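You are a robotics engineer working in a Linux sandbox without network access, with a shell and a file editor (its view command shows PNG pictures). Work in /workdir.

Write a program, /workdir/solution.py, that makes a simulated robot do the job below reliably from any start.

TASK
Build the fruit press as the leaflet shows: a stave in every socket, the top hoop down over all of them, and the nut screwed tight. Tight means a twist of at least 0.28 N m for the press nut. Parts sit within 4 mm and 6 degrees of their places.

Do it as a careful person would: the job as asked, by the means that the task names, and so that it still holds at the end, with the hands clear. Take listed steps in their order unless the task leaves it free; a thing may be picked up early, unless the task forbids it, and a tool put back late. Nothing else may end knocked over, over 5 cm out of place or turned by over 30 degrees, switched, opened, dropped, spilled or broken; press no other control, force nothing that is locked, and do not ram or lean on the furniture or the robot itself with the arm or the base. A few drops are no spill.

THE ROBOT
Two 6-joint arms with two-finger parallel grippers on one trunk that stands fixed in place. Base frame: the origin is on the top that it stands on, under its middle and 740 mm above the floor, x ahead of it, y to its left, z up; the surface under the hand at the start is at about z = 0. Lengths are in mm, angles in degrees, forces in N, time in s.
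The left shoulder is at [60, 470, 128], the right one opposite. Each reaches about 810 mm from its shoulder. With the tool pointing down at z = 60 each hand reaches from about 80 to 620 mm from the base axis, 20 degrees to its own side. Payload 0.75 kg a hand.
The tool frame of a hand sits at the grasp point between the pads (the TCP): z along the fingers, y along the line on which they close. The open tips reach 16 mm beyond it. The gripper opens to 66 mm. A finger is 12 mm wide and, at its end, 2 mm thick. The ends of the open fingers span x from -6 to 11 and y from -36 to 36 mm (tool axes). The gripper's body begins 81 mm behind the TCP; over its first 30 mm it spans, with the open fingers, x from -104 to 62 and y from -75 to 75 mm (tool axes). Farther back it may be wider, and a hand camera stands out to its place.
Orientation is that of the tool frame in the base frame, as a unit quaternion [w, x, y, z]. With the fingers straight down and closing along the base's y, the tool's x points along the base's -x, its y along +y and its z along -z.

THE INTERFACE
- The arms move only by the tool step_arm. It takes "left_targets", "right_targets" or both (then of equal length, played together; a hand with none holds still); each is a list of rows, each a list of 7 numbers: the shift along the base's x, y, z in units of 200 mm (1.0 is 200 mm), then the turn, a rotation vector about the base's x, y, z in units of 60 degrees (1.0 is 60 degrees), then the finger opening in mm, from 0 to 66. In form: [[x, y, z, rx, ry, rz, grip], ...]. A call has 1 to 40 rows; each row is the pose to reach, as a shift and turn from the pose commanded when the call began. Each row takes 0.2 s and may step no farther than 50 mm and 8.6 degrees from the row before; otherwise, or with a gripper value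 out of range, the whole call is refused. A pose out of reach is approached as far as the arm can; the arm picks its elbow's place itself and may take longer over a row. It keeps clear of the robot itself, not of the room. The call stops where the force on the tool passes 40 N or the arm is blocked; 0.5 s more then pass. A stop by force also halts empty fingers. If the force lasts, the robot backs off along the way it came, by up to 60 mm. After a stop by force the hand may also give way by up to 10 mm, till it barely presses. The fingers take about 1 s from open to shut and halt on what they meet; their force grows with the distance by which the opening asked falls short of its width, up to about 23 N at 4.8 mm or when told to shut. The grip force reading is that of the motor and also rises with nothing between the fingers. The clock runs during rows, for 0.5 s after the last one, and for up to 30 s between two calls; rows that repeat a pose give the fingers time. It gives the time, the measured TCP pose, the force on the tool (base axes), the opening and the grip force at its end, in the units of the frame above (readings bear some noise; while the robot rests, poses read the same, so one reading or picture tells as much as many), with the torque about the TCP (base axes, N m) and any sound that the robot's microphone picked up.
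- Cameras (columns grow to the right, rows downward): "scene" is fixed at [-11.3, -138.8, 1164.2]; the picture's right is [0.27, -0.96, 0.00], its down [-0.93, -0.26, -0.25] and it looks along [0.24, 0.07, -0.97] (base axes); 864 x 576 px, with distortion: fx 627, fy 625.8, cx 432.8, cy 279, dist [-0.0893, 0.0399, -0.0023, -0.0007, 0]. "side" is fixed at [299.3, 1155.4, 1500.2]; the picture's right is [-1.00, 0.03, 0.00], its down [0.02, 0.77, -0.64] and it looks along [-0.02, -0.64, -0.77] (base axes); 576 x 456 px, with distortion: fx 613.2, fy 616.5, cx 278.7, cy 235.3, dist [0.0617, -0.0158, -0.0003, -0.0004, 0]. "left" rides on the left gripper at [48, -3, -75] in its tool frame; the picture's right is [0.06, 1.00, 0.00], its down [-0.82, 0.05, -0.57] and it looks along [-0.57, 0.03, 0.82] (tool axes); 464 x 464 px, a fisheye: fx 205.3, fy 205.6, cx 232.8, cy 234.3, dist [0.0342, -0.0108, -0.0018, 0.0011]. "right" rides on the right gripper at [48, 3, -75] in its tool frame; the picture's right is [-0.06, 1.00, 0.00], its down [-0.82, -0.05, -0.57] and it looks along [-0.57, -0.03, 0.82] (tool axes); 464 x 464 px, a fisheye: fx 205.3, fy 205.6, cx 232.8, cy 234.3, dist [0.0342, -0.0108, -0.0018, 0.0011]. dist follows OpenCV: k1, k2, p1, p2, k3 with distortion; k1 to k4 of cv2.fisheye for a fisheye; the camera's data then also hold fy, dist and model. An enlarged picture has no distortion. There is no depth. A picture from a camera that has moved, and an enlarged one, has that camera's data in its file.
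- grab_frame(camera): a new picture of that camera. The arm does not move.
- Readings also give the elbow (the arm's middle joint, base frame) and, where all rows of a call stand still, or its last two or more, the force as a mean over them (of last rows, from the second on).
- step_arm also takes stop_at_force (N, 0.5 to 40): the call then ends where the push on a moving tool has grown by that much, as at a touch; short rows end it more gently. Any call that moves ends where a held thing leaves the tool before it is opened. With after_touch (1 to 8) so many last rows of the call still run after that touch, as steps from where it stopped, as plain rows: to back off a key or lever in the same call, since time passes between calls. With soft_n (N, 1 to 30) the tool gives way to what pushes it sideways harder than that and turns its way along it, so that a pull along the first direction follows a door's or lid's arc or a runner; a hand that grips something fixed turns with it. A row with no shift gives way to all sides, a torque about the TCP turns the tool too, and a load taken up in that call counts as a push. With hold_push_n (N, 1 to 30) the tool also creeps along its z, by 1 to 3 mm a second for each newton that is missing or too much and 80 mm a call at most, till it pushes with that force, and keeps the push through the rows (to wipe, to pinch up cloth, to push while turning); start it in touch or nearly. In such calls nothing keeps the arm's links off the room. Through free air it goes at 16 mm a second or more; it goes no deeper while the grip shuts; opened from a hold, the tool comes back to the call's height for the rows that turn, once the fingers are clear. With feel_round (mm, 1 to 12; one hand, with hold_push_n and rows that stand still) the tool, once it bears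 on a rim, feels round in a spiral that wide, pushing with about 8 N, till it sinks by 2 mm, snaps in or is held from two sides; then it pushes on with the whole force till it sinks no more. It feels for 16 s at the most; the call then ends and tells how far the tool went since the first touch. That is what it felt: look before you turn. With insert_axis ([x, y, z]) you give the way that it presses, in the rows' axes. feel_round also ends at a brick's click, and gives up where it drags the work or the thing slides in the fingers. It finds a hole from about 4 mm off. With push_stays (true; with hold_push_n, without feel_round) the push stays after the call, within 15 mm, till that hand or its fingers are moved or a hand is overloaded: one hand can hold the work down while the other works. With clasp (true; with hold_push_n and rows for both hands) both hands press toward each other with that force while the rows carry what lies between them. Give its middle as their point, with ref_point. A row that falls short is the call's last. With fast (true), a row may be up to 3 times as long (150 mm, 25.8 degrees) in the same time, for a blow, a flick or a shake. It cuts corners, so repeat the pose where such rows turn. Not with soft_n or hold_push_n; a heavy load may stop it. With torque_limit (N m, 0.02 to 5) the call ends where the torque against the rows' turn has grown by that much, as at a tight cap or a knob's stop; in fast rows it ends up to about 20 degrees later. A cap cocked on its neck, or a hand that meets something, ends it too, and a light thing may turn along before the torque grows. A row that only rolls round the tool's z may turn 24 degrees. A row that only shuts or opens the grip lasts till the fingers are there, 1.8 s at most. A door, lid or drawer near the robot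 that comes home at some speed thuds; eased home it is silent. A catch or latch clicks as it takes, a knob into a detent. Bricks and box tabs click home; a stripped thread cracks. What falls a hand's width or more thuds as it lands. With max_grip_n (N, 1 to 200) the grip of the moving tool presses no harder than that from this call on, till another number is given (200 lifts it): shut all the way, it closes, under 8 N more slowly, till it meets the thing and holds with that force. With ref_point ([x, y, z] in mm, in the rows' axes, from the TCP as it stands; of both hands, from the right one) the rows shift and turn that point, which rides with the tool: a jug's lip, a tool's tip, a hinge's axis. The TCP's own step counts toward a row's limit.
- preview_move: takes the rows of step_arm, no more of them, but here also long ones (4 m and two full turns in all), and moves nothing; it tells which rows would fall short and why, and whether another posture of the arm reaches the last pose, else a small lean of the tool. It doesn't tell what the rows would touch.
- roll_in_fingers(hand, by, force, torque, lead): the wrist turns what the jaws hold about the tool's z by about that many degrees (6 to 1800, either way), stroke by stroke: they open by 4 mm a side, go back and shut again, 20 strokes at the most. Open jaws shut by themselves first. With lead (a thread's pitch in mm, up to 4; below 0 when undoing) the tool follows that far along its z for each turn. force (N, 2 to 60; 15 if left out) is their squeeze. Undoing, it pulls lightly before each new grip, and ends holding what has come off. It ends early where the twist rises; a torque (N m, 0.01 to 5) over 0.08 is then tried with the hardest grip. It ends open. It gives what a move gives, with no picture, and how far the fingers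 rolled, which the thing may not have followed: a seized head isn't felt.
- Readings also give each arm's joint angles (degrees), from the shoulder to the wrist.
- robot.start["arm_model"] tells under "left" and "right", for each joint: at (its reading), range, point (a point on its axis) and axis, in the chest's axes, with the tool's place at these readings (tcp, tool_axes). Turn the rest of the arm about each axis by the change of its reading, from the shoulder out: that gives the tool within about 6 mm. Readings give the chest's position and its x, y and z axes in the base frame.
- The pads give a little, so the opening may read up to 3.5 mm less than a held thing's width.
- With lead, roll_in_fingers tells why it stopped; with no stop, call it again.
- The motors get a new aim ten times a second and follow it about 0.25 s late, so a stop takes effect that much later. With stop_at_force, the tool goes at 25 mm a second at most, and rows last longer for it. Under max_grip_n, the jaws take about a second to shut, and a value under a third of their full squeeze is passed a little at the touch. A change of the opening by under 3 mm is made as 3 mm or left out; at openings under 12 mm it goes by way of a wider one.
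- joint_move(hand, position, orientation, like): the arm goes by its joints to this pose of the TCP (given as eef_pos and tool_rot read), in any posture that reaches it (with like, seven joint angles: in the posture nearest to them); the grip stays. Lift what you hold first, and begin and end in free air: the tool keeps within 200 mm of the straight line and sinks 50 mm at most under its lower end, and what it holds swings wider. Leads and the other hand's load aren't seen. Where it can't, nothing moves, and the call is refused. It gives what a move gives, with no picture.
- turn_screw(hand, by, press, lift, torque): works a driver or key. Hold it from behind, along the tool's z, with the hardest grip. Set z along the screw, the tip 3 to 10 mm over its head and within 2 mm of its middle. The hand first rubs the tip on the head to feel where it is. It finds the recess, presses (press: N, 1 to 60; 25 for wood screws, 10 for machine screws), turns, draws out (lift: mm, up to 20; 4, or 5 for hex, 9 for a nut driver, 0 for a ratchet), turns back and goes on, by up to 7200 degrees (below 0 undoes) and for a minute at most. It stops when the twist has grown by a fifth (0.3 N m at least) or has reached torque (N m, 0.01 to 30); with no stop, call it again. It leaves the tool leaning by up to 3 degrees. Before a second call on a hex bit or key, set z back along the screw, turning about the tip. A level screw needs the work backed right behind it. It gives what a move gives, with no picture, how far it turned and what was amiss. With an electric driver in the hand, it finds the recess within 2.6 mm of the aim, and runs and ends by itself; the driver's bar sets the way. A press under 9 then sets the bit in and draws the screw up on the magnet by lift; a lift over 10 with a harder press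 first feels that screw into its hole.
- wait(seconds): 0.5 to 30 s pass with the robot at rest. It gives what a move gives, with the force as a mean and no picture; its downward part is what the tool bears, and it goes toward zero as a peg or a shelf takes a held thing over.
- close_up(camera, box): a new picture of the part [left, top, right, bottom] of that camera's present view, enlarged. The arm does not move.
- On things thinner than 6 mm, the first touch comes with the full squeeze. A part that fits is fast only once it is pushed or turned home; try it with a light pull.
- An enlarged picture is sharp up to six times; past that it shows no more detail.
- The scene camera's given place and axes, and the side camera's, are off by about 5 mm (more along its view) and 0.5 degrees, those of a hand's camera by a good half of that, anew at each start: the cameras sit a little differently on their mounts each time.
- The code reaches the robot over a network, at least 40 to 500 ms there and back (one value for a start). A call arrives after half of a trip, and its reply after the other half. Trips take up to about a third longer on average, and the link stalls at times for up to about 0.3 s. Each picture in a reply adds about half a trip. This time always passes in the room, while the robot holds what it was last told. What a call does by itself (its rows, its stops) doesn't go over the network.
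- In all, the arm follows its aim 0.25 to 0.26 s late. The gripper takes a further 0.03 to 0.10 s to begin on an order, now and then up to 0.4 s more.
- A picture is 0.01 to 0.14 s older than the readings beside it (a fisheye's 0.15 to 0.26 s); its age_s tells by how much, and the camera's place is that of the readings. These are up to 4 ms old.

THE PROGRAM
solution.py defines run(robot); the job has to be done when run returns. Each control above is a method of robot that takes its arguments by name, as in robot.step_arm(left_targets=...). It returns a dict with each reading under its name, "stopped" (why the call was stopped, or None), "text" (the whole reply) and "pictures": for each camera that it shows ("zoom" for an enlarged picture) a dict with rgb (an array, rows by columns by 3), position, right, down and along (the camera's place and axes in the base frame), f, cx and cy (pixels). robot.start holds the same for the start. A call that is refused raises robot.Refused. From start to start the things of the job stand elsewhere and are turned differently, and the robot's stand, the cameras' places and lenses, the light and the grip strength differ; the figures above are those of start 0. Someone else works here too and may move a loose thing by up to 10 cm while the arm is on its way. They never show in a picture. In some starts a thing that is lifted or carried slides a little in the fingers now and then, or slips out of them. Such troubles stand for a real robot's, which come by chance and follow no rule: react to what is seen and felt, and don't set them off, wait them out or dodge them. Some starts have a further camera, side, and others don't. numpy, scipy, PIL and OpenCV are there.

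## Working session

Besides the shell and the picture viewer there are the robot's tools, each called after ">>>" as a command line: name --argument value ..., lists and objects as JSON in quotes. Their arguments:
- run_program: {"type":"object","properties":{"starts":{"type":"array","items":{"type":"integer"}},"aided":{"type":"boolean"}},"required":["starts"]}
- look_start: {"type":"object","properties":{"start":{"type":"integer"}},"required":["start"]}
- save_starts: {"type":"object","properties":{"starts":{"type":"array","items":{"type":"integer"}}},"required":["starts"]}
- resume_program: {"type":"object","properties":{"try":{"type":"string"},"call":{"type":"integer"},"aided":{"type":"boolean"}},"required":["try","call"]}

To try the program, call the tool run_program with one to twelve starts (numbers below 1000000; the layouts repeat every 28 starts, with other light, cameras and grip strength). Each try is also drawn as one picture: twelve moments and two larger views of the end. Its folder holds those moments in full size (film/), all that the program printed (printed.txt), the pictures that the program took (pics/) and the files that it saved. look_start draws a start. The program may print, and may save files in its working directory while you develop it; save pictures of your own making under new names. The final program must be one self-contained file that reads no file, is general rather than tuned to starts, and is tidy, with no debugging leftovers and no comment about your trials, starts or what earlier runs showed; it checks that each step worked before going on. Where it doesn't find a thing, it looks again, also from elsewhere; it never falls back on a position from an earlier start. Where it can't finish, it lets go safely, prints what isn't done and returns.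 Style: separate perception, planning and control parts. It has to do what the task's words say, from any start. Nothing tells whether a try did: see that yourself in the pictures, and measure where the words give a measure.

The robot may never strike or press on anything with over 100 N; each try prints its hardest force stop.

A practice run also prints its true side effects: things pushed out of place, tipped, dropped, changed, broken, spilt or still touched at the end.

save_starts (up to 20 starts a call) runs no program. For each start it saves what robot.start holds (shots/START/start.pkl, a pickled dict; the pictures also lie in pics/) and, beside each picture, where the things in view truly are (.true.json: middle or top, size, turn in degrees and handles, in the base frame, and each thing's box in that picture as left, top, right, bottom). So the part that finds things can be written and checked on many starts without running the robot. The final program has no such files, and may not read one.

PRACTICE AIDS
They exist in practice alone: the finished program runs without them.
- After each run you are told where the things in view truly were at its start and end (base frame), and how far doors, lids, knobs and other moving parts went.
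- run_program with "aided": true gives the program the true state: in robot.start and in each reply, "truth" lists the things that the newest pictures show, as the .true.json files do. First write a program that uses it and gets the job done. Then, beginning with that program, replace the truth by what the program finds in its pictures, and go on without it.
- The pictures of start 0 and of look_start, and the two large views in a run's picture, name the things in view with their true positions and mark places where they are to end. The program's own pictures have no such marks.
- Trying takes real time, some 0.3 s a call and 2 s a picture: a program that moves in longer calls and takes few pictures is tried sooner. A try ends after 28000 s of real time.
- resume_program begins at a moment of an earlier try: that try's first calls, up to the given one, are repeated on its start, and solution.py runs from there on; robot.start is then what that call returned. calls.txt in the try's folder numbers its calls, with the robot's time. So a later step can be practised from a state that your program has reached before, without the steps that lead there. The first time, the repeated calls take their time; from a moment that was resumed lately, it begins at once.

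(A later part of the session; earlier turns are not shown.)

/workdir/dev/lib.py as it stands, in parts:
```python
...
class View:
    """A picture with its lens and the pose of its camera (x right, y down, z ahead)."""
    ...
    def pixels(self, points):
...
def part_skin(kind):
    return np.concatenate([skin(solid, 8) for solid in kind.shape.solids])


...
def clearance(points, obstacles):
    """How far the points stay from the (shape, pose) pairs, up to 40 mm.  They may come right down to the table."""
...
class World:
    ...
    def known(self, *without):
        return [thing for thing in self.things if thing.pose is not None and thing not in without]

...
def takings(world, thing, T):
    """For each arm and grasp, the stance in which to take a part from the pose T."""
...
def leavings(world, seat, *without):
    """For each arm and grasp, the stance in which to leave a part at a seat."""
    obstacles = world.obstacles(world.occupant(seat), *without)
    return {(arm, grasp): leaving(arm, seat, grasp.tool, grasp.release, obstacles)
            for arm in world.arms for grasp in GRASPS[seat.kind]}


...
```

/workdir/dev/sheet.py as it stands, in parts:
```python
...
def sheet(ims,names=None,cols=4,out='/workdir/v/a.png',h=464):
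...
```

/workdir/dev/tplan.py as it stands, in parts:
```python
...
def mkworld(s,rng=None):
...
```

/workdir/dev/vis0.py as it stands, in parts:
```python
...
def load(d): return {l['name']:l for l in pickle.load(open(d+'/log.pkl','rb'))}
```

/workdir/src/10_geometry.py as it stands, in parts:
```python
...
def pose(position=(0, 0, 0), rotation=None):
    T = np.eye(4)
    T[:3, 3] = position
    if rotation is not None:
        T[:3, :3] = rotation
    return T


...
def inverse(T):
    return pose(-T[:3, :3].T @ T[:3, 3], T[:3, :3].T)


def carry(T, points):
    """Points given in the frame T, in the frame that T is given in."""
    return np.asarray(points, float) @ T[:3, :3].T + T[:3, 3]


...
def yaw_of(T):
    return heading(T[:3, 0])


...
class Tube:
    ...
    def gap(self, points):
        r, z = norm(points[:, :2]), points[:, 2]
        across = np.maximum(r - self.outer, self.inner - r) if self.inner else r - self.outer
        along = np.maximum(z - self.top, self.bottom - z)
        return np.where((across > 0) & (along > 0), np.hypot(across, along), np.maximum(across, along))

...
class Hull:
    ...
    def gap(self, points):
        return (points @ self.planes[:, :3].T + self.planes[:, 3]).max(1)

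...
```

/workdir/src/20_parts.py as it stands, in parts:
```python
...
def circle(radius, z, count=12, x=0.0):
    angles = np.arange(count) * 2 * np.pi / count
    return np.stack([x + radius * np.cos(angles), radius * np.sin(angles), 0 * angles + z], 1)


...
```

```bash
cd /workdir/dev; cat > tdiag.py <<'EOF'
from tplan import *
np.set_printoptions(precision=0,suppress=True,linewidth=200)
for s,kind,i in eval(sys.argv[1]):
    w=mkworld(s); seats=[x for x in w.seats if x.kind is kind]; seat=seats[i]
    for x in w.seats[:w.seats.index(seat)]:
        if x.kind is not kind:
            th=next(t for t in w.things if t.kind is x.kind and not t.fitted); th.pose=x.pose; th.seat=x; th.fitted=True
    print(s,kind.name,'press',w.press.pose[:2,3],'leaflet',w.things[3].pose[:2,3],round(yaw_of(w.things[3].pose)))
    for th in w.things:
        if th.kind is kind:
            print('  at',th.pose[:2,3],round(yaw_of(th.pose)),'takes',np.array([x.cost for x in takings(w,th,th.pose).values()]))
            print('     near',[(o.kind.name,round(clearance(carry(th.pose,part_skin(kind)),[(o.kind.shape,o.pose)]+[]) if 0 else o.kind.shape.gap(carry(inverse(o.pose)@th.pose,part_skin(kind))).min())) for o in w.known(th) if o.kind.shape.gap(carry(inverse(o.pose)@th.pose,part_skin(kind))).min()<45])
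    print('  leaves',np.array([x.cost for x in leavings(w,seat).values()]))
EOF
OMP_NUM_THREADS=1 timeout 300 python3 tdiag.py "[(2,NUT,0),(6,BLOCK,1),(15,PLATE,0),(21,TOP_HOOP,0),(21,PLATE,0),(22,BLOCK,1),(24,WASHER,0),(18,BLOCK,1)]"
```

```text
2 press nut press [323. -21.] leaflet [ 520. -321.] 1
  at [127. 342.] 23 takes [inf inf inf inf inf inf inf inf inf inf]
     near []
  leaves [inf inf inf  1.  1.  3. inf  1.  1.  0.]
6 press block press [319.  86.] leaflet [ 501. -267.] -1
  at [ 10. -89.] 169 takes [inf inf inf inf inf inf inf inf inf inf inf inf inf inf]
     near []
  at [  69. -247.] 160 takes [inf inf inf inf inf inf inf  1.  1.  1.  1.  2.  3.  3.]
     near []
  leaves [ 2.  2.  1.  1.  1.  1.  2. inf inf inf inf inf inf inf]
15 press plate press [318. -57.] leaflet [ 548. -343.] -176
  at [ 453. -306.] -130 takes [inf inf inf inf inf inf inf inf]
     near [('leaflet', -25)]
  leaves [inf inf  8.  4.  4.  3.  3.  4.]
21 top hoop press [322.  30.] leaflet [ 538. -360.] -178
  at [ 401. -428.] -145 takes [inf inf inf inf inf inf inf inf inf inf inf inf inf inf inf inf inf inf inf inf]
     near [('leaflet', -19)]
  leaves [1. 1. 0. 1. 1. 1. 1. 0. 1. 1. 1. 1. 1. 1. 1. 2. 1. 1. 1. 1.]
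21 press plate press [322.  30.] leaflet [ 538. -360.] -178
  at [ 359. -136.] -116 takes [inf inf inf inf inf inf inf inf]
     near [('press', 33), ('leaflet', -12)]
  leaves [ 8.  3.  3.  4. inf inf  4.  4.]
22 press block press [310.  39.] leaflet [ 543. -294.] -6
  at [436.  32.] 90 takes [inf inf inf inf inf inf inf inf inf inf inf inf inf inf]
     near [('press', 4), ('lower hoop', 44), ('stave', 35), ('stave', 43), ('stave', 35)]
  at [  96. -324.] 66 takes [inf inf inf inf inf inf inf  1.  1.  1. inf inf inf inf]
     near []
  leaves [ 2.  2.  3.  1.  1.  1.  2. inf inf inf inf inf inf  3.]
24 washer press [310. 136.] leaflet [ 545. -192.] -2
  at [177. 435.] 0 takes [inf inf inf inf inf inf inf inf]
     near []
  leaves [ 1.  1.  1.  1. inf inf inf inf]
18 press block press [316.  32.] leaflet [ 530. -254.] -2
  at [ 117. -198.] 26 takes [inf inf inf inf inf inf inf  1.  1.  1.  1.  2.  3.  4.]
     near []
  at [ 272. -168.] 14 takes [inf inf inf inf inf inf inf  1.  1.  1.  1.  1.  2.  4.]
     near []
  leaves [ 2.  3.  7.  2.  1.  1.  2. inf inf inf inf inf inf  3.]
```

```bash
cd /workdir/dev; cat > /tmp/v1.py <<'EOF'
import sys; sys.path.insert(0,'/workdir/dev')
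from tplan import *
ims=[];N=[]
def crop(s,cam,P,r,items=()):
    st=pickle.load(open('/workdir/shots/%d/start.pkl'%s,'rb')); v=View(st['pictures'][cam]); c=v.pixels(np.array(P,float)); k=440/(2*r)
    M=np.array([[k,0,220-k*c[0]],[0,k,220-k*c[1]]]); im=cv2.warpAffine(np.clip(v.image*1.5,0,255).astype(np.uint8),M,(440,440),flags=cv2.INTER_CUBIC)
    for pts in items:
        for p in v.pixels(pts): cv2.circle(im,tuple(int(x) for x in M@np.r_[p,1]),1,(0,255,0),-1)
    ims.append(im); N.append('%d %s'%(s,cam))
foot=[circle(110,20,40)+(60,470,0),circle(70,140,30)+(60,470,0),circle(70,20,30)+(60,470,0)]
mast=[circle(49,55,24),np.array([(x-0.2*z,y,z) for x in(-30,30) for y in(-27,27) for z in range(60,400,20)])]
crop(22,'scene',(400,32,30),70); crop(22,'side',(400,32,30),50); crop(6,'scene',(0,-40,60),70,mast); crop(6,'side',(0,-40,100),60,mast)
crop(24,'scene',(90,470,60),90,foot); crop(24,'side',(90,470,80),90,foot); crop(2,'scene',(90,430,60),90,foot); crop(2,'side',(90,430,80),90,foot)
sheet(ims,N,cols=4,h=440)
EOF
OMP_NUM_THREADS=1 python3 /tmp/v1.py; python3 -c "
import json
print([(t['name'],t['centre'],t['yaw']) for t in json.load(open('/workdir/shots/22/pics/000_scene.true.json'))['things'] if 'stave' not in t['name']])"
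```

```text
[('strainer disc', [286.0, -195.0, 8.0], 33.0), ('lower hoop', [475.0, 504.0, 10.0], -88.0), ('top hoop', [368.0, -395.0, 10.0], -142.0), ('press plate', [101.0, -97.0, 13.0], 171.0), ('press block', [436.0, 32.0, 20.0], 90.0), ('press block', [96.0, -324.0, 20.0], 66.0)]
```

View /workdir/v/a.png

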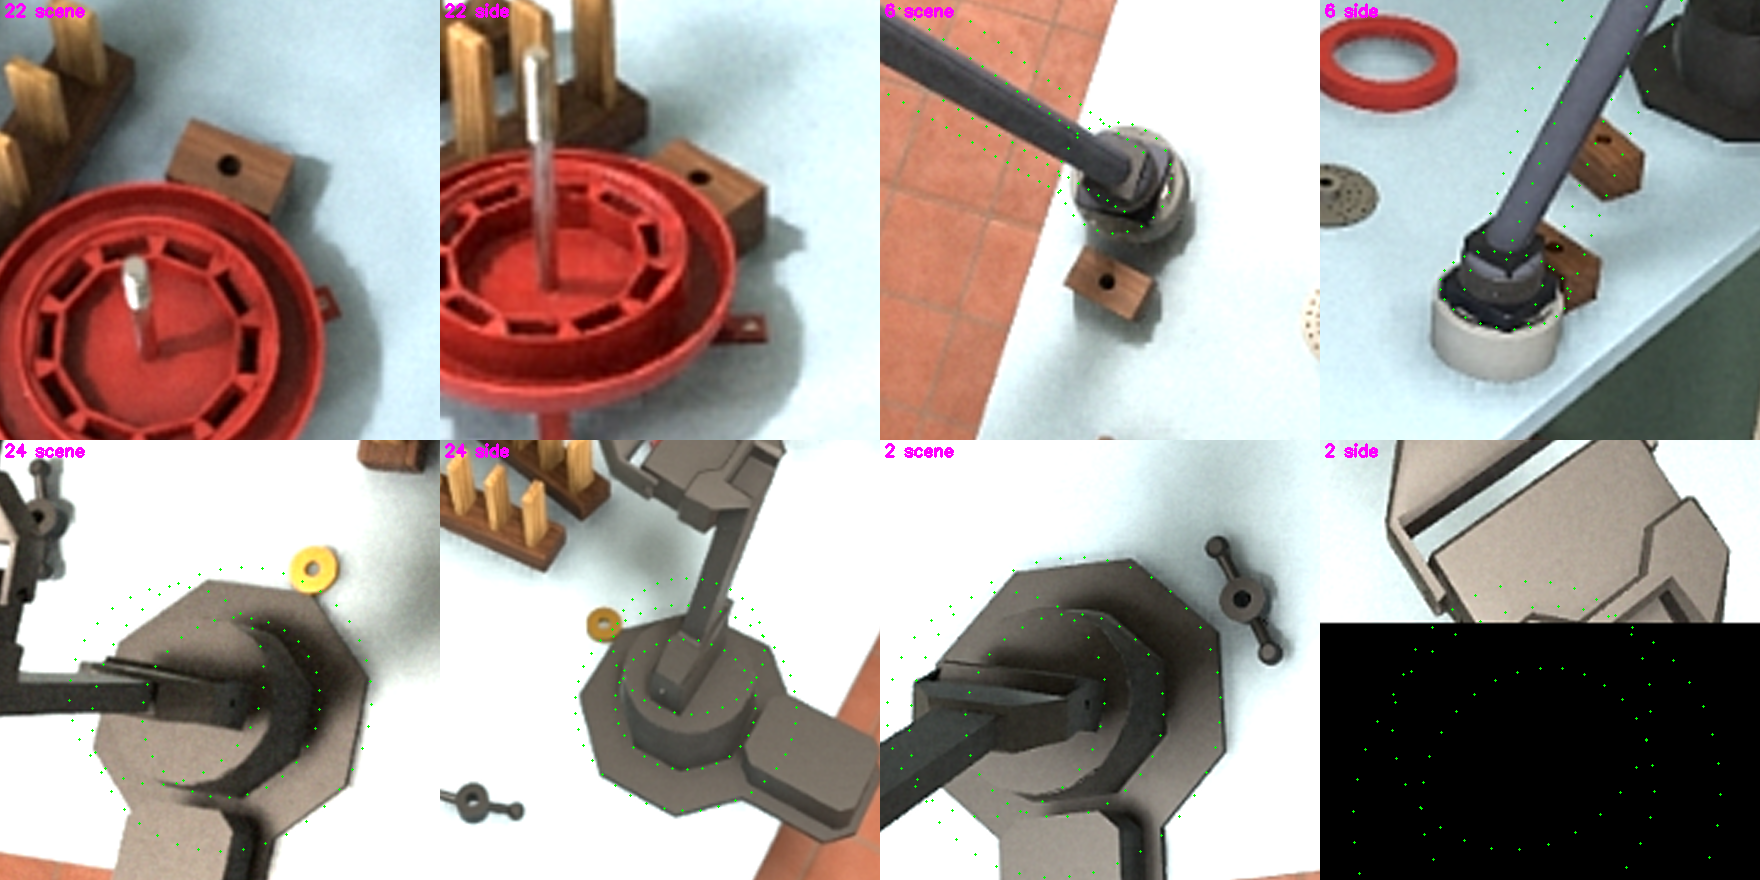

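```bash
cd /workdir; ls; ls src dev dev/src_run012; wc -l src/*; cat src/00* src/10* src/20*
```

```text
dev
pics
runs
shots
solution.py
src
start0
v
dev:
P0.pkl
V0.pkl
bases.py
build.py
colstat.py
dv.py
e_nut.py
err.pkl
err.py
err2.py
fit1.py
fit2.py
fit3.py
fit4.py
fit5.py
fit6.py
fit7.py
fitgeo.py
geo.py
geo2.py
grip_rect.py
helpers.py
hooks.py
lib.py
plot.py
reach.py
servo_fit.py
sheet.py
src_run012
t1.py
t2.py
t3.py
tcal.py
tdiag.py
tfind.py
tplan.py
vis0.py
x0.py
x1.py

dev/src_run012:
00_head.py
10_geometry.py
20_parts.py
30_kinematics.py
40_camera.py
42_search.py
45_survey.py
50_planning.py
52_moves.py
60_control.py
70_job.py

src:
00_head.py
10_geometry.py
20_parts.py
30_kinematics.py
40_camera.py
42_search.py
50_planning.py
52_moves.py
60_control.py
70_job.py
   21 src/00_head.py
  235 src/10_geometry.py
  150 src/20_parts.py
  132 src/30_kinematics.py
  160 src/40_camera.py
  189 src/42_search.py
  142 src/50_planning.py
  263 src/52_moves.py
  154 src/60_control.py
  219 src/70_job.py
 1665 total
"""Builds the fruit press of the leaflet with two arms.

Order of work: strainer disc, lower hoop, ten staves, top hoop, press plate,
two crossed press blocks, washer, press nut.

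Lengths are in mm and angles in degrees.  A pose is a 4x4 matrix.  A part's own
frame sits at the middle of its underside, with z up.
"""
import collections
import functools
import itertools

import cv2
import numpy as np
from scipy.optimize import least_squares
from scipy.spatial import ConvexHull
from scipy.spatial.transform import Rotation


class Setback(Exception):
    """A step did not work out."""
# =============================================================================
# Geometry
# =============================================================================

UP = np.array([0.0, 0.0, 1.0])


def turn(vector):
    """Rotation matrix of a rotation vector."""
    return cv2.Rodrigues(np.radians(np.asarray(vector, float)))[0]


def turn_of(matrix):
    """Rotation vector of a rotation matrix."""
    return Rotation.from_matrix(matrix[:3, :3]).as_rotvec(degrees=True)


def about_y(angle):
    c, s = np.cos(np.radians(angle)), np.sin(np.radians(angle))
    return np.array([[c, 0, s], [0, 1, 0], [-s, 0, c]])


def about_z(angle):
    c, s = np.cos(np.radians(angle)), np.sin(np.radians(angle))
    return np.array([[c, -s, 0], [s, c, 0], [0, 0, 1]])


def pose(position=(0, 0, 0), rotation=None):
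    T = np.eye(4)
    T[:3, 3] = position
    if rotation is not None:
        T[:3, :3] = rotation
    return T


def upright(x, y, z=0.0, yaw=0.0):
    return pose((x, y, z), about_z(yaw))


def flat(T, z=0.0):
    """The upright pose nearest to T, at the height z."""
    return upright(*T[:2, 3], z, yaw_of(T))


def inverse(T):
    return pose(-T[:3, :3].T @ T[:3, 3], T[:3, :3].T)


def carry(T, points):
    """Points given in the frame T, in the frame that T is given in."""
    return np.asarray(points, float) @ T[:3, :3].T + T[:3, 3]


def shifted(T, shift):
    return pose(T[:3, 3] + shift, T[:3, :3])


def nudged(T, step, pivot):
    """T turned by step[:3] about the pivot and shifted by step[3:]."""
    R = turn(step[:3])
    return pose(R @ (T[:3, 3] - pivot) + pivot + step[3:], R @ T[:3, :3])


def step_between(A, B, pivot):
    """The step for which nudged(A, step, pivot) is B."""
    D = B @ inverse(A)
    return np.r_[turn_of(D), carry(D, pivot) - pivot]


def blend(A, B, share):
    return nudged(A, step_between(A, B, A[:3, 3]) * share, A[:3, 3])


def heading(vector):
    return float(np.degrees(np.arctan2(vector[1], vector[0])))


def yaw_of(T):
    return heading(T[:3, 0])


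def lean_of(T):
    return float(np.degrees(np.arccos(np.clip(T[2, 2], -1, 1))))


def wrap(angle, period=360.0):
    return (angle + period / 2) % period - period / 2


def norm(vectors):
    return np.linalg.norm(vectors, axis=-1)


def unit(vectors):
    vectors = np.asarray(vectors, float)
    return vectors / (norm(vectors)[..., None] + 1e-12)


class Tube:
    """A hollow or full cylinder round the z axis."""

    def __init__(self, inner, outer, bottom, top):
        self.inner, self.outer, self.bottom, self.top = inner, outer, bottom, top
        self.corners = np.array([(x * outer, y * outer, z) for x, y in ((1, 0), (0, 1), (-1, 0), (0, -1)) for z in (bottom, top)])

    def gap(self, points):
        r, z = norm(points[:, :2]), points[:, 2]
        across = np.maximum(r - self.outer, self.inner - r) if self.inner else r - self.outer
        along = np.maximum(z - self.top, self.bottom - z)
        return np.where((across > 0) & (along > 0), np.hypot(across, along), np.maximum(across, along))

    def hides(self, starts, rays, grow):
        """Which of the segments from starts to starts + rays pass through it."""
        dz = np.where(np.abs(rays[:, 2]) < 1e-9, 1e-9, rays[:, 2])
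        a, b = (self.bottom - grow - starts[:, 2]) / dz, (self.top + grow - starts[:, 2]) / dz
        first, last = np.maximum(np.minimum(a, b), 0), np.minimum(np.maximum(a, b), 1)
        square = (rays[:, :2] ** 2).sum(1) + 1e-9
        middle = -(starts[:, :2] * rays[:, :2]).sum(1) / square
        miss = ((starts[:, :2] + rays[:, :2] * middle[:, None]) ** 2).sum(1)

        def length_within(radius):
            half = np.sqrt(np.maximum(max(radius, 0) ** 2 - miss, 0) / square)
            return np.maximum(np.minimum(last, middle + half) - np.maximum(first, middle - half), 0)

        return length_within(self.outer + grow) - length_within(self.inner - grow) > 1e-6


class Hull:
    """The convex hull of some corners."""

    def __init__(self, corners):
        self.corners = np.asarray(corners, float)
        self.planes = np.unique(ConvexHull(self.corners).equations.round(6), axis=0)

    def gap(self, points):
        return (points @ self.planes[:, :3].T + self.planes[:, 3]).max(1)

    def hides(self, starts, rays, grow):
        height = starts @ self.planes[:, :3].T + self.planes[:, 3] - grow
        rate = rays @ self.planes[:, :3].T
        rate = np.where(np.abs(rate) < 1e-9, 1e-9, rate)
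        crossing = -height / rate
        return np.where(rate < 0, crossing, 0).max(1).clip(0) < np.where(rate > 0, crossing, 1).min(1).clip(None, 1)

    def ridges(self):
        """Pairs of corners that share two faces."""
        on = np.abs(self.corners @ self.planes[:, :3].T + self.planes[:, 3]) < 1e-3
        return [(self.corners[i], self.corners[j]) for i, j in itertools.combinations(range(len(on)), 2)
                if (on[i] & on[j]).sum() >= 2]


def box(x, y, z):
    """The box that spans the three ranges."""
    return Hull(list(itertools.product(x, y, z)))


class Shape:
    """Solids, for clearance and hiding, and the edges that show in a picture.

    An edge is kept as samples: a point, its tangent and, at the rim of a lit
    top face, the direction in which the picture gets darker (else zero).
    """

    def __init__(self, *solids):
        self.solids = list(solids)
        self.edges = np.zeros((0, 3, 3))
        self.barrels = []

    def ring(self, radius, z, spacing=2.5, darker=0, x=0.0):
        count = max(20, int(2 * np.pi * radius / spacing))
        angles = (np.arange(count) + 0.5) * 2 * np.pi / count
        out = np.stack([np.cos(angles), np.sin(angles), 0 * angles], 1)
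        self.edges = np.r_[self.edges, np.stack([out * radius + (x, 0, z), np.cross(UP, out), out * darker], 1)]
        return self

    def line(self, a, b, spacing=2.5, darker=(0, 0, 0)):
        a, b = np.asarray(a, float), np.asarray(b, float)
        count = max(1, int(norm(b - a) / spacing))
        points = a + np.outer((np.arange(count) + 1) / (count + 1), b - a)
        self.edges = np.r_[self.edges, np.stack(np.broadcast_arrays(points, unit(b - a), darker), 1)]
        return self

    def barrel(self, radius, a, b):
        """A cylinder wall round the line from a to b, of which the two outlines show."""
        self.barrels.append((radius, np.asarray(a, float), np.asarray(b, float)))
        return self

    def tube(self, inner, outer, bottom, top, spacing=2.5):
        self.solids.append(Tube(inner, outer, bottom, top))
        for z in (bottom, top):
            self.ring(outer, z, spacing)
            if inner:
                self.ring(inner, z, spacing)
        return self.barrel(outer, UP * bottom, UP * top) if top - bottom > 7 else self

    def hull(self, solid, spacing=2.5):
        self.solids.append(solid)
        for a, b in solid.ridges():
            self.line(a, b, spacing)
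        return self

    def edges_from(self, eye):
        """The edge samples with the barrels' outlines as seen from the eye."""
        outlines = Shape()
        for radius, a, b in self.barrels:
            axis = unit(b - a)
            toward = eye - a - axis * ((eye - a) @ axis)
            share = radius / (norm(toward) + 1e-9)
            for side in (-1, 1) if share < 1 else ():
                out = unit(toward) * share + np.cross(axis, unit(toward)) * side * np.sqrt(1 - share ** 2)
                outlines.line(a + out * radius, b + out * radius, 2.0)
        return np.r_[self.edges, outlines.edges]

    def hides(self, points, eye, grow):
        hidden = np.zeros(len(points), bool)
        for solid in self.solids:
            hidden |= solid.hides(points, eye - points, grow)
        return hidden

    def gap(self, points):
        return np.min([solid.gap(points) for solid in self.solids], axis=0)

    def corners(self):
        return np.concatenate([solid.corners for solid in self.solids])

    def bounds(self):
        """Middle and radius of a ball round the solids."""
        middle = (self.corners.min(0) + self.corners.max(0)) / 2
        return middle, norm(self.corners - middle).max()

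    def frame(self, margin):
        """Points round the shape, a margin wide of it."""
        return np.concatenate([self.corners + step for step in margin * np.r_[np.eye(3)[:2], -np.eye(3)[:2]]])
# =============================================================================
# The things, with their measures
# =============================================================================

FLOOR, SOCKET_TOP, COLLAR_TOP, RIM_TOP, SPINDLE_TOP = 40.0, 59.0, 66.1, 53.8, 192.0
STAVE_LENGTH, STAVE_CIRCLE = 110.0, 57.6
RACK_FLOOR, RACK_TOP, RACK_SLOTS = 6.0, 30.0, (-90, -45, 0, 45, 90)
THREAD_START, NUT_SEAT = 179.0, 167.0


def circle(radius, z, count=12, x=0.0):
    angles = np.arange(count) * 2 * np.pi / count
    return np.stack([x + radius * np.cos(angles), radius * np.sin(angles), 0 * angles + z], 1)


def press_rims():
    """The pan with its spout, the collar and the spindle."""
    shape = Shape(Tube(0, 101.2, 35, FLOOR), Tube(98, 101.2, 35, RIM_TOP), Tube(72.3, 75, FLOOR, COLLAR_TOP),
                  Tube(0, 6, FLOOR, SPINDLE_TOP - 1), box((-126, -100), (-4, 4), (15, 42)))
    shape.ring(101.2, RIM_TOP, 4).ring(98, RIM_TOP, 4, darker=-1)
    shape.ring(75, COLLAR_TOP, 4, darker=1).ring(72.3, COLLAR_TOP, 4, darker=-1)
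    return shape.ring(5, SPINDLE_TOP, 1).barrel(6, UP * (SPINDLE_TOP - 45), UP * (SPINDLE_TOP - 3))


def press_shape():
    """The whole base, with its ten sockets and four feet."""
    shape = press_rims()
    for k in range(10):
        R = about_z(36 * k)
        for radius, side in ((49.7, -1), (52.1, 1)):
            shape.line(R @ (radius, -15, SOCKET_TOP + 1.1), R @ (radius, 15, SOCKET_TOP + 1.1), 4, side * R[:, 0])
        for side in (-1, 1):
            shape.line(R @ (52.6, 14.5 * side, SOCKET_TOP), R @ (64.4, 14.5 * side, SOCKET_TOP), 2.5, -side * R[:, 1])
    for k in range(4):
        foot = np.array([(106, -9, 4), (122, -9, 4), (122, 9, 4), (106, 9, 4)]) @ about_z(45 + 90 * k).T
        shape.solids.append(Hull(np.r_[foot, foot * (1, 1, 0)]))
        for a, b in zip(foot, foot[1:]):
            shape.line(a, b, 3)
    return shape


def stave_solid(x=0.0, z=0.0):
    levels = ((0, 2), (4, 0), (STAVE_LENGTH - 4, 0), (STAVE_LENGTH, 2))
    return Hull([(x + i * (5 - cut), j * (14 - cut), z + level) for i in (-1, 1) for j in (-1, 1) for level, cut in levels])


def stave_shape(T=np.eye(4)):
    """Its short edges tell as much as its long ones, so they get as many samples."""
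    shape = Shape(Hull(carry(T, stave_solid().corners)))
    for a, b in shape.solids[0].ridges():
        shape.line(a, b, max(0.6, norm(b - a) / 20))
    return shape


def rack_shape(filled):
    shape = Shape().hull(box((-111.8, 111.8), (-23.3, 23.3), (0, RACK_TOP)), 4)
    for x in RACK_SLOTS:
        if filled:
            shape.hull(stave_solid(x, RACK_FLOOR), 4)
        else:
            rim = np.array([(x - 6, -15.2), (x + 6, -15.2), (x + 6, 15.2), (x - 6, 15.2)])
            for a, b in zip(rim, np.roll(rim, 1, 0)):
                shape.line((*a, RACK_TOP), (*b, RACK_TOP))
    return shape


def nut_shape():
    shape = Shape().tube(6.45, 16, 0, 22, 1.5)
    for side in (-1, 1):
        x = 43.0 * side
        shape.solids += [Hull([(a * side, *p[:2] + (0, 16)) for a in (15, 38) for p in circle(4.7, 0)]),
                         Hull(np.r_[circle(5, 8, x=x), circle(8.5, 13, x=x), circle(8.5, 19, x=x), circle(5, 24, x=x)])]
        shape.barrel(4.8, (17 * side, 0, 16), (34 * side, 0, 16))
        shape.ring(8.5, 13, 2, x=x).ring(8.5, 19, 2, x=x).ring(5, 24, 2, x=x)
    return shape


def leaflet_shape():
    corners = [(0, -210, 0), (0, 210, 0), (140, 210, 262), (140, -210, 262)]
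    shape = Shape(Hull(corners + [(188, -210, 0), (188, 210, 0)]))
    for a, b in zip(corners, corners[1:] + corners[:1]):
        shape.line(a, b, 10)
    return shape


def finger_shape(width):
    """Both fingers in the tool's frame, with the edges of their ends."""
    shape = Shape()
    for side in (-1, 1):
        def at(x, out, z):
            return x, side * (width / 2 + out), z

        levels = ((16, -1.6, 8.5, 0, 1.7), (-36, -20, 22, 4, 25.5), (-52, -27, 31, 7, 29), (-76, -19, 25, 7, 29))
        shape.solids.append(Hull([at(x, out, z) for z, *xs, inner, outer in levels for x in xs for out in (inner, outer)]))
        shape.line(at(-1.6, 0, 16), at(8.5, 0, 16), 0.5)
        shape.line(at(-1.6, 0, 16), at(-15.3, 3.9, -24), 1.5).line(at(8.5, 1.7, 16), at(16.8, 19.4, -24), 1.5)
    return shape


class Kind:
    """A kind of thing: its shape, the turn after which it looks the same (0 if round) and its colour.

    The colour is given as ranges of warmth, greenness and lightness against the
    table's, and shows at the face points.
    """

    def __init__(self, name, shape, period, faces, colour):
        self.name, self.shape, self.period, self.colour = name, shape, period, colour
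        self.faces = np.asarray(faces, float)

    def spread(self, lean, yaw, side, height):
        """How far off a pose may be; a round thing's yaw is left alone."""
        return lean, lean, yaw if self.period else 0.01, side, side, height


RED = (0.9, 2.0), (-0.75, -0.25), (-2.0, -0.3)
OAK = (0.6, 1.1), (0.0, 0.13), (-0.8, 0.2)
WALNUT = (0.5, 1.05), (-0.14, 0.0), (-1.6, -0.45)
BLACK = (-0.15, 0.35), (-0.08, 0.08), (-3.0, -0.55)
STEEL = (0.12, 0.45), (-0.08, 0.08), (-1.2, 0.4)
BRASS = (0.4, 1.8), (0.12, 0.45), (-1.1, 0.4)
PAPER = (0.15, 0.5), (-0.08, 0.08), (-0.45, 0.6)

RIMS = press_rims()
PRESS = Kind("press", press_shape(), 36, np.r_[circle(87, FLOOR), circle(68, SOCKET_TOP)], RED)
FEET = Kind("press", PRESS.shape, 90, np.r_[circle(119, 4, 4), circle(106, 4, 4)] @ about_z(45).T, RED)
RACK = Kind("rack", rack_shape(True), 180, [(x, y, 116) for x in RACK_SLOTS for y in (-6, 6)], OAK)
EMPTY_RACK = Kind("rack", rack_shape(False), 180, [(x, y, RACK_TOP) for x in (-70, 25, 70) for y in (-19, 19)], WALNUT)
STRAINER = Kind("strainer disc", Shape().tube(6.75, 46, 0, 3, 2).tube(6.75, 14, 3, 15, 1.5), 0, circle(35, 3), STEEL)
LOWER_HOOP = Kind("lower hoop", Shape().tube(65.35, 68.5, 0, 20), 0, circle(67, 20, 24), BLACK)
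STAVE = Kind("stave", stave_shape(), 180, [(0, y, STAVE_LENGTH) for y in (-8, 0, 8)], OAK)
TOP_HOOP = Kind("top hoop", Shape(Tube(48.5, 68.3, 0, 19), Tube(46.8, 70, 0, 2)).ring(48.7, 19).ring(68.1, 19).ring(70, 0),
                0, circle(58, 19), RED)
PLATE = Kind("press plate", Shape().tube(7.1, 45, 0, 12, 2).tube(7.1, 21, 12, 25, 1.5), 0, circle(35, 12), OAK)
BLOCK = Kind("press block", Shape().hull(box((-34, 34), (-20, 20), (0, 39)), 2).ring(7.1, 39, 1.5), 180,
             [(x, y, 39) for x in (-27, -15, 15, 27) for y in (-13, 13)], WALNUT)
WASHER = Kind("washer", Shape().tube(6.75, 19, 0, 9, 1.5), 0, circle(13, 9), BRASS)
NUT = Kind("press nut", nut_shape(), 180, np.r_[circle(11, 22, 4), [(x, 0, 22) for x in (-43, -26, 26, 43)]], BLACK)
LEAFLET = Kind("leaflet", leaflet_shape(), 360,
               [(0.47 * a, y, 0.88 * a) for a in (8, 80, 150, 220, 289) for y in (-202, -100, 0, 100, 202)], PAPER)


def fallen_stave(rotation, height):
    """A stave that lies on the table as a kind of its own, and the stave's pose in that kind's frame."""
    rest = pose((-STAVE_LENGTH / 2, 0, height / 2), about_y(90) @ rotation)
    return Kind("stave", stave_shape(rest), 180, [(x, 0, height) for x in range(-45, 46, 15)], OAK), rest


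FALLEN = {STAVE: [fallen_stave(np.eye(3), 10), fallen_stave(about_z(90), 28)]}
STOCK = (PRESS, RACK, RACK, LEAFLET, TOP_HOOP, LOWER_HOOP, PLATE, STRAINER, BLOCK, BLOCK, NUT, WASHER)
```

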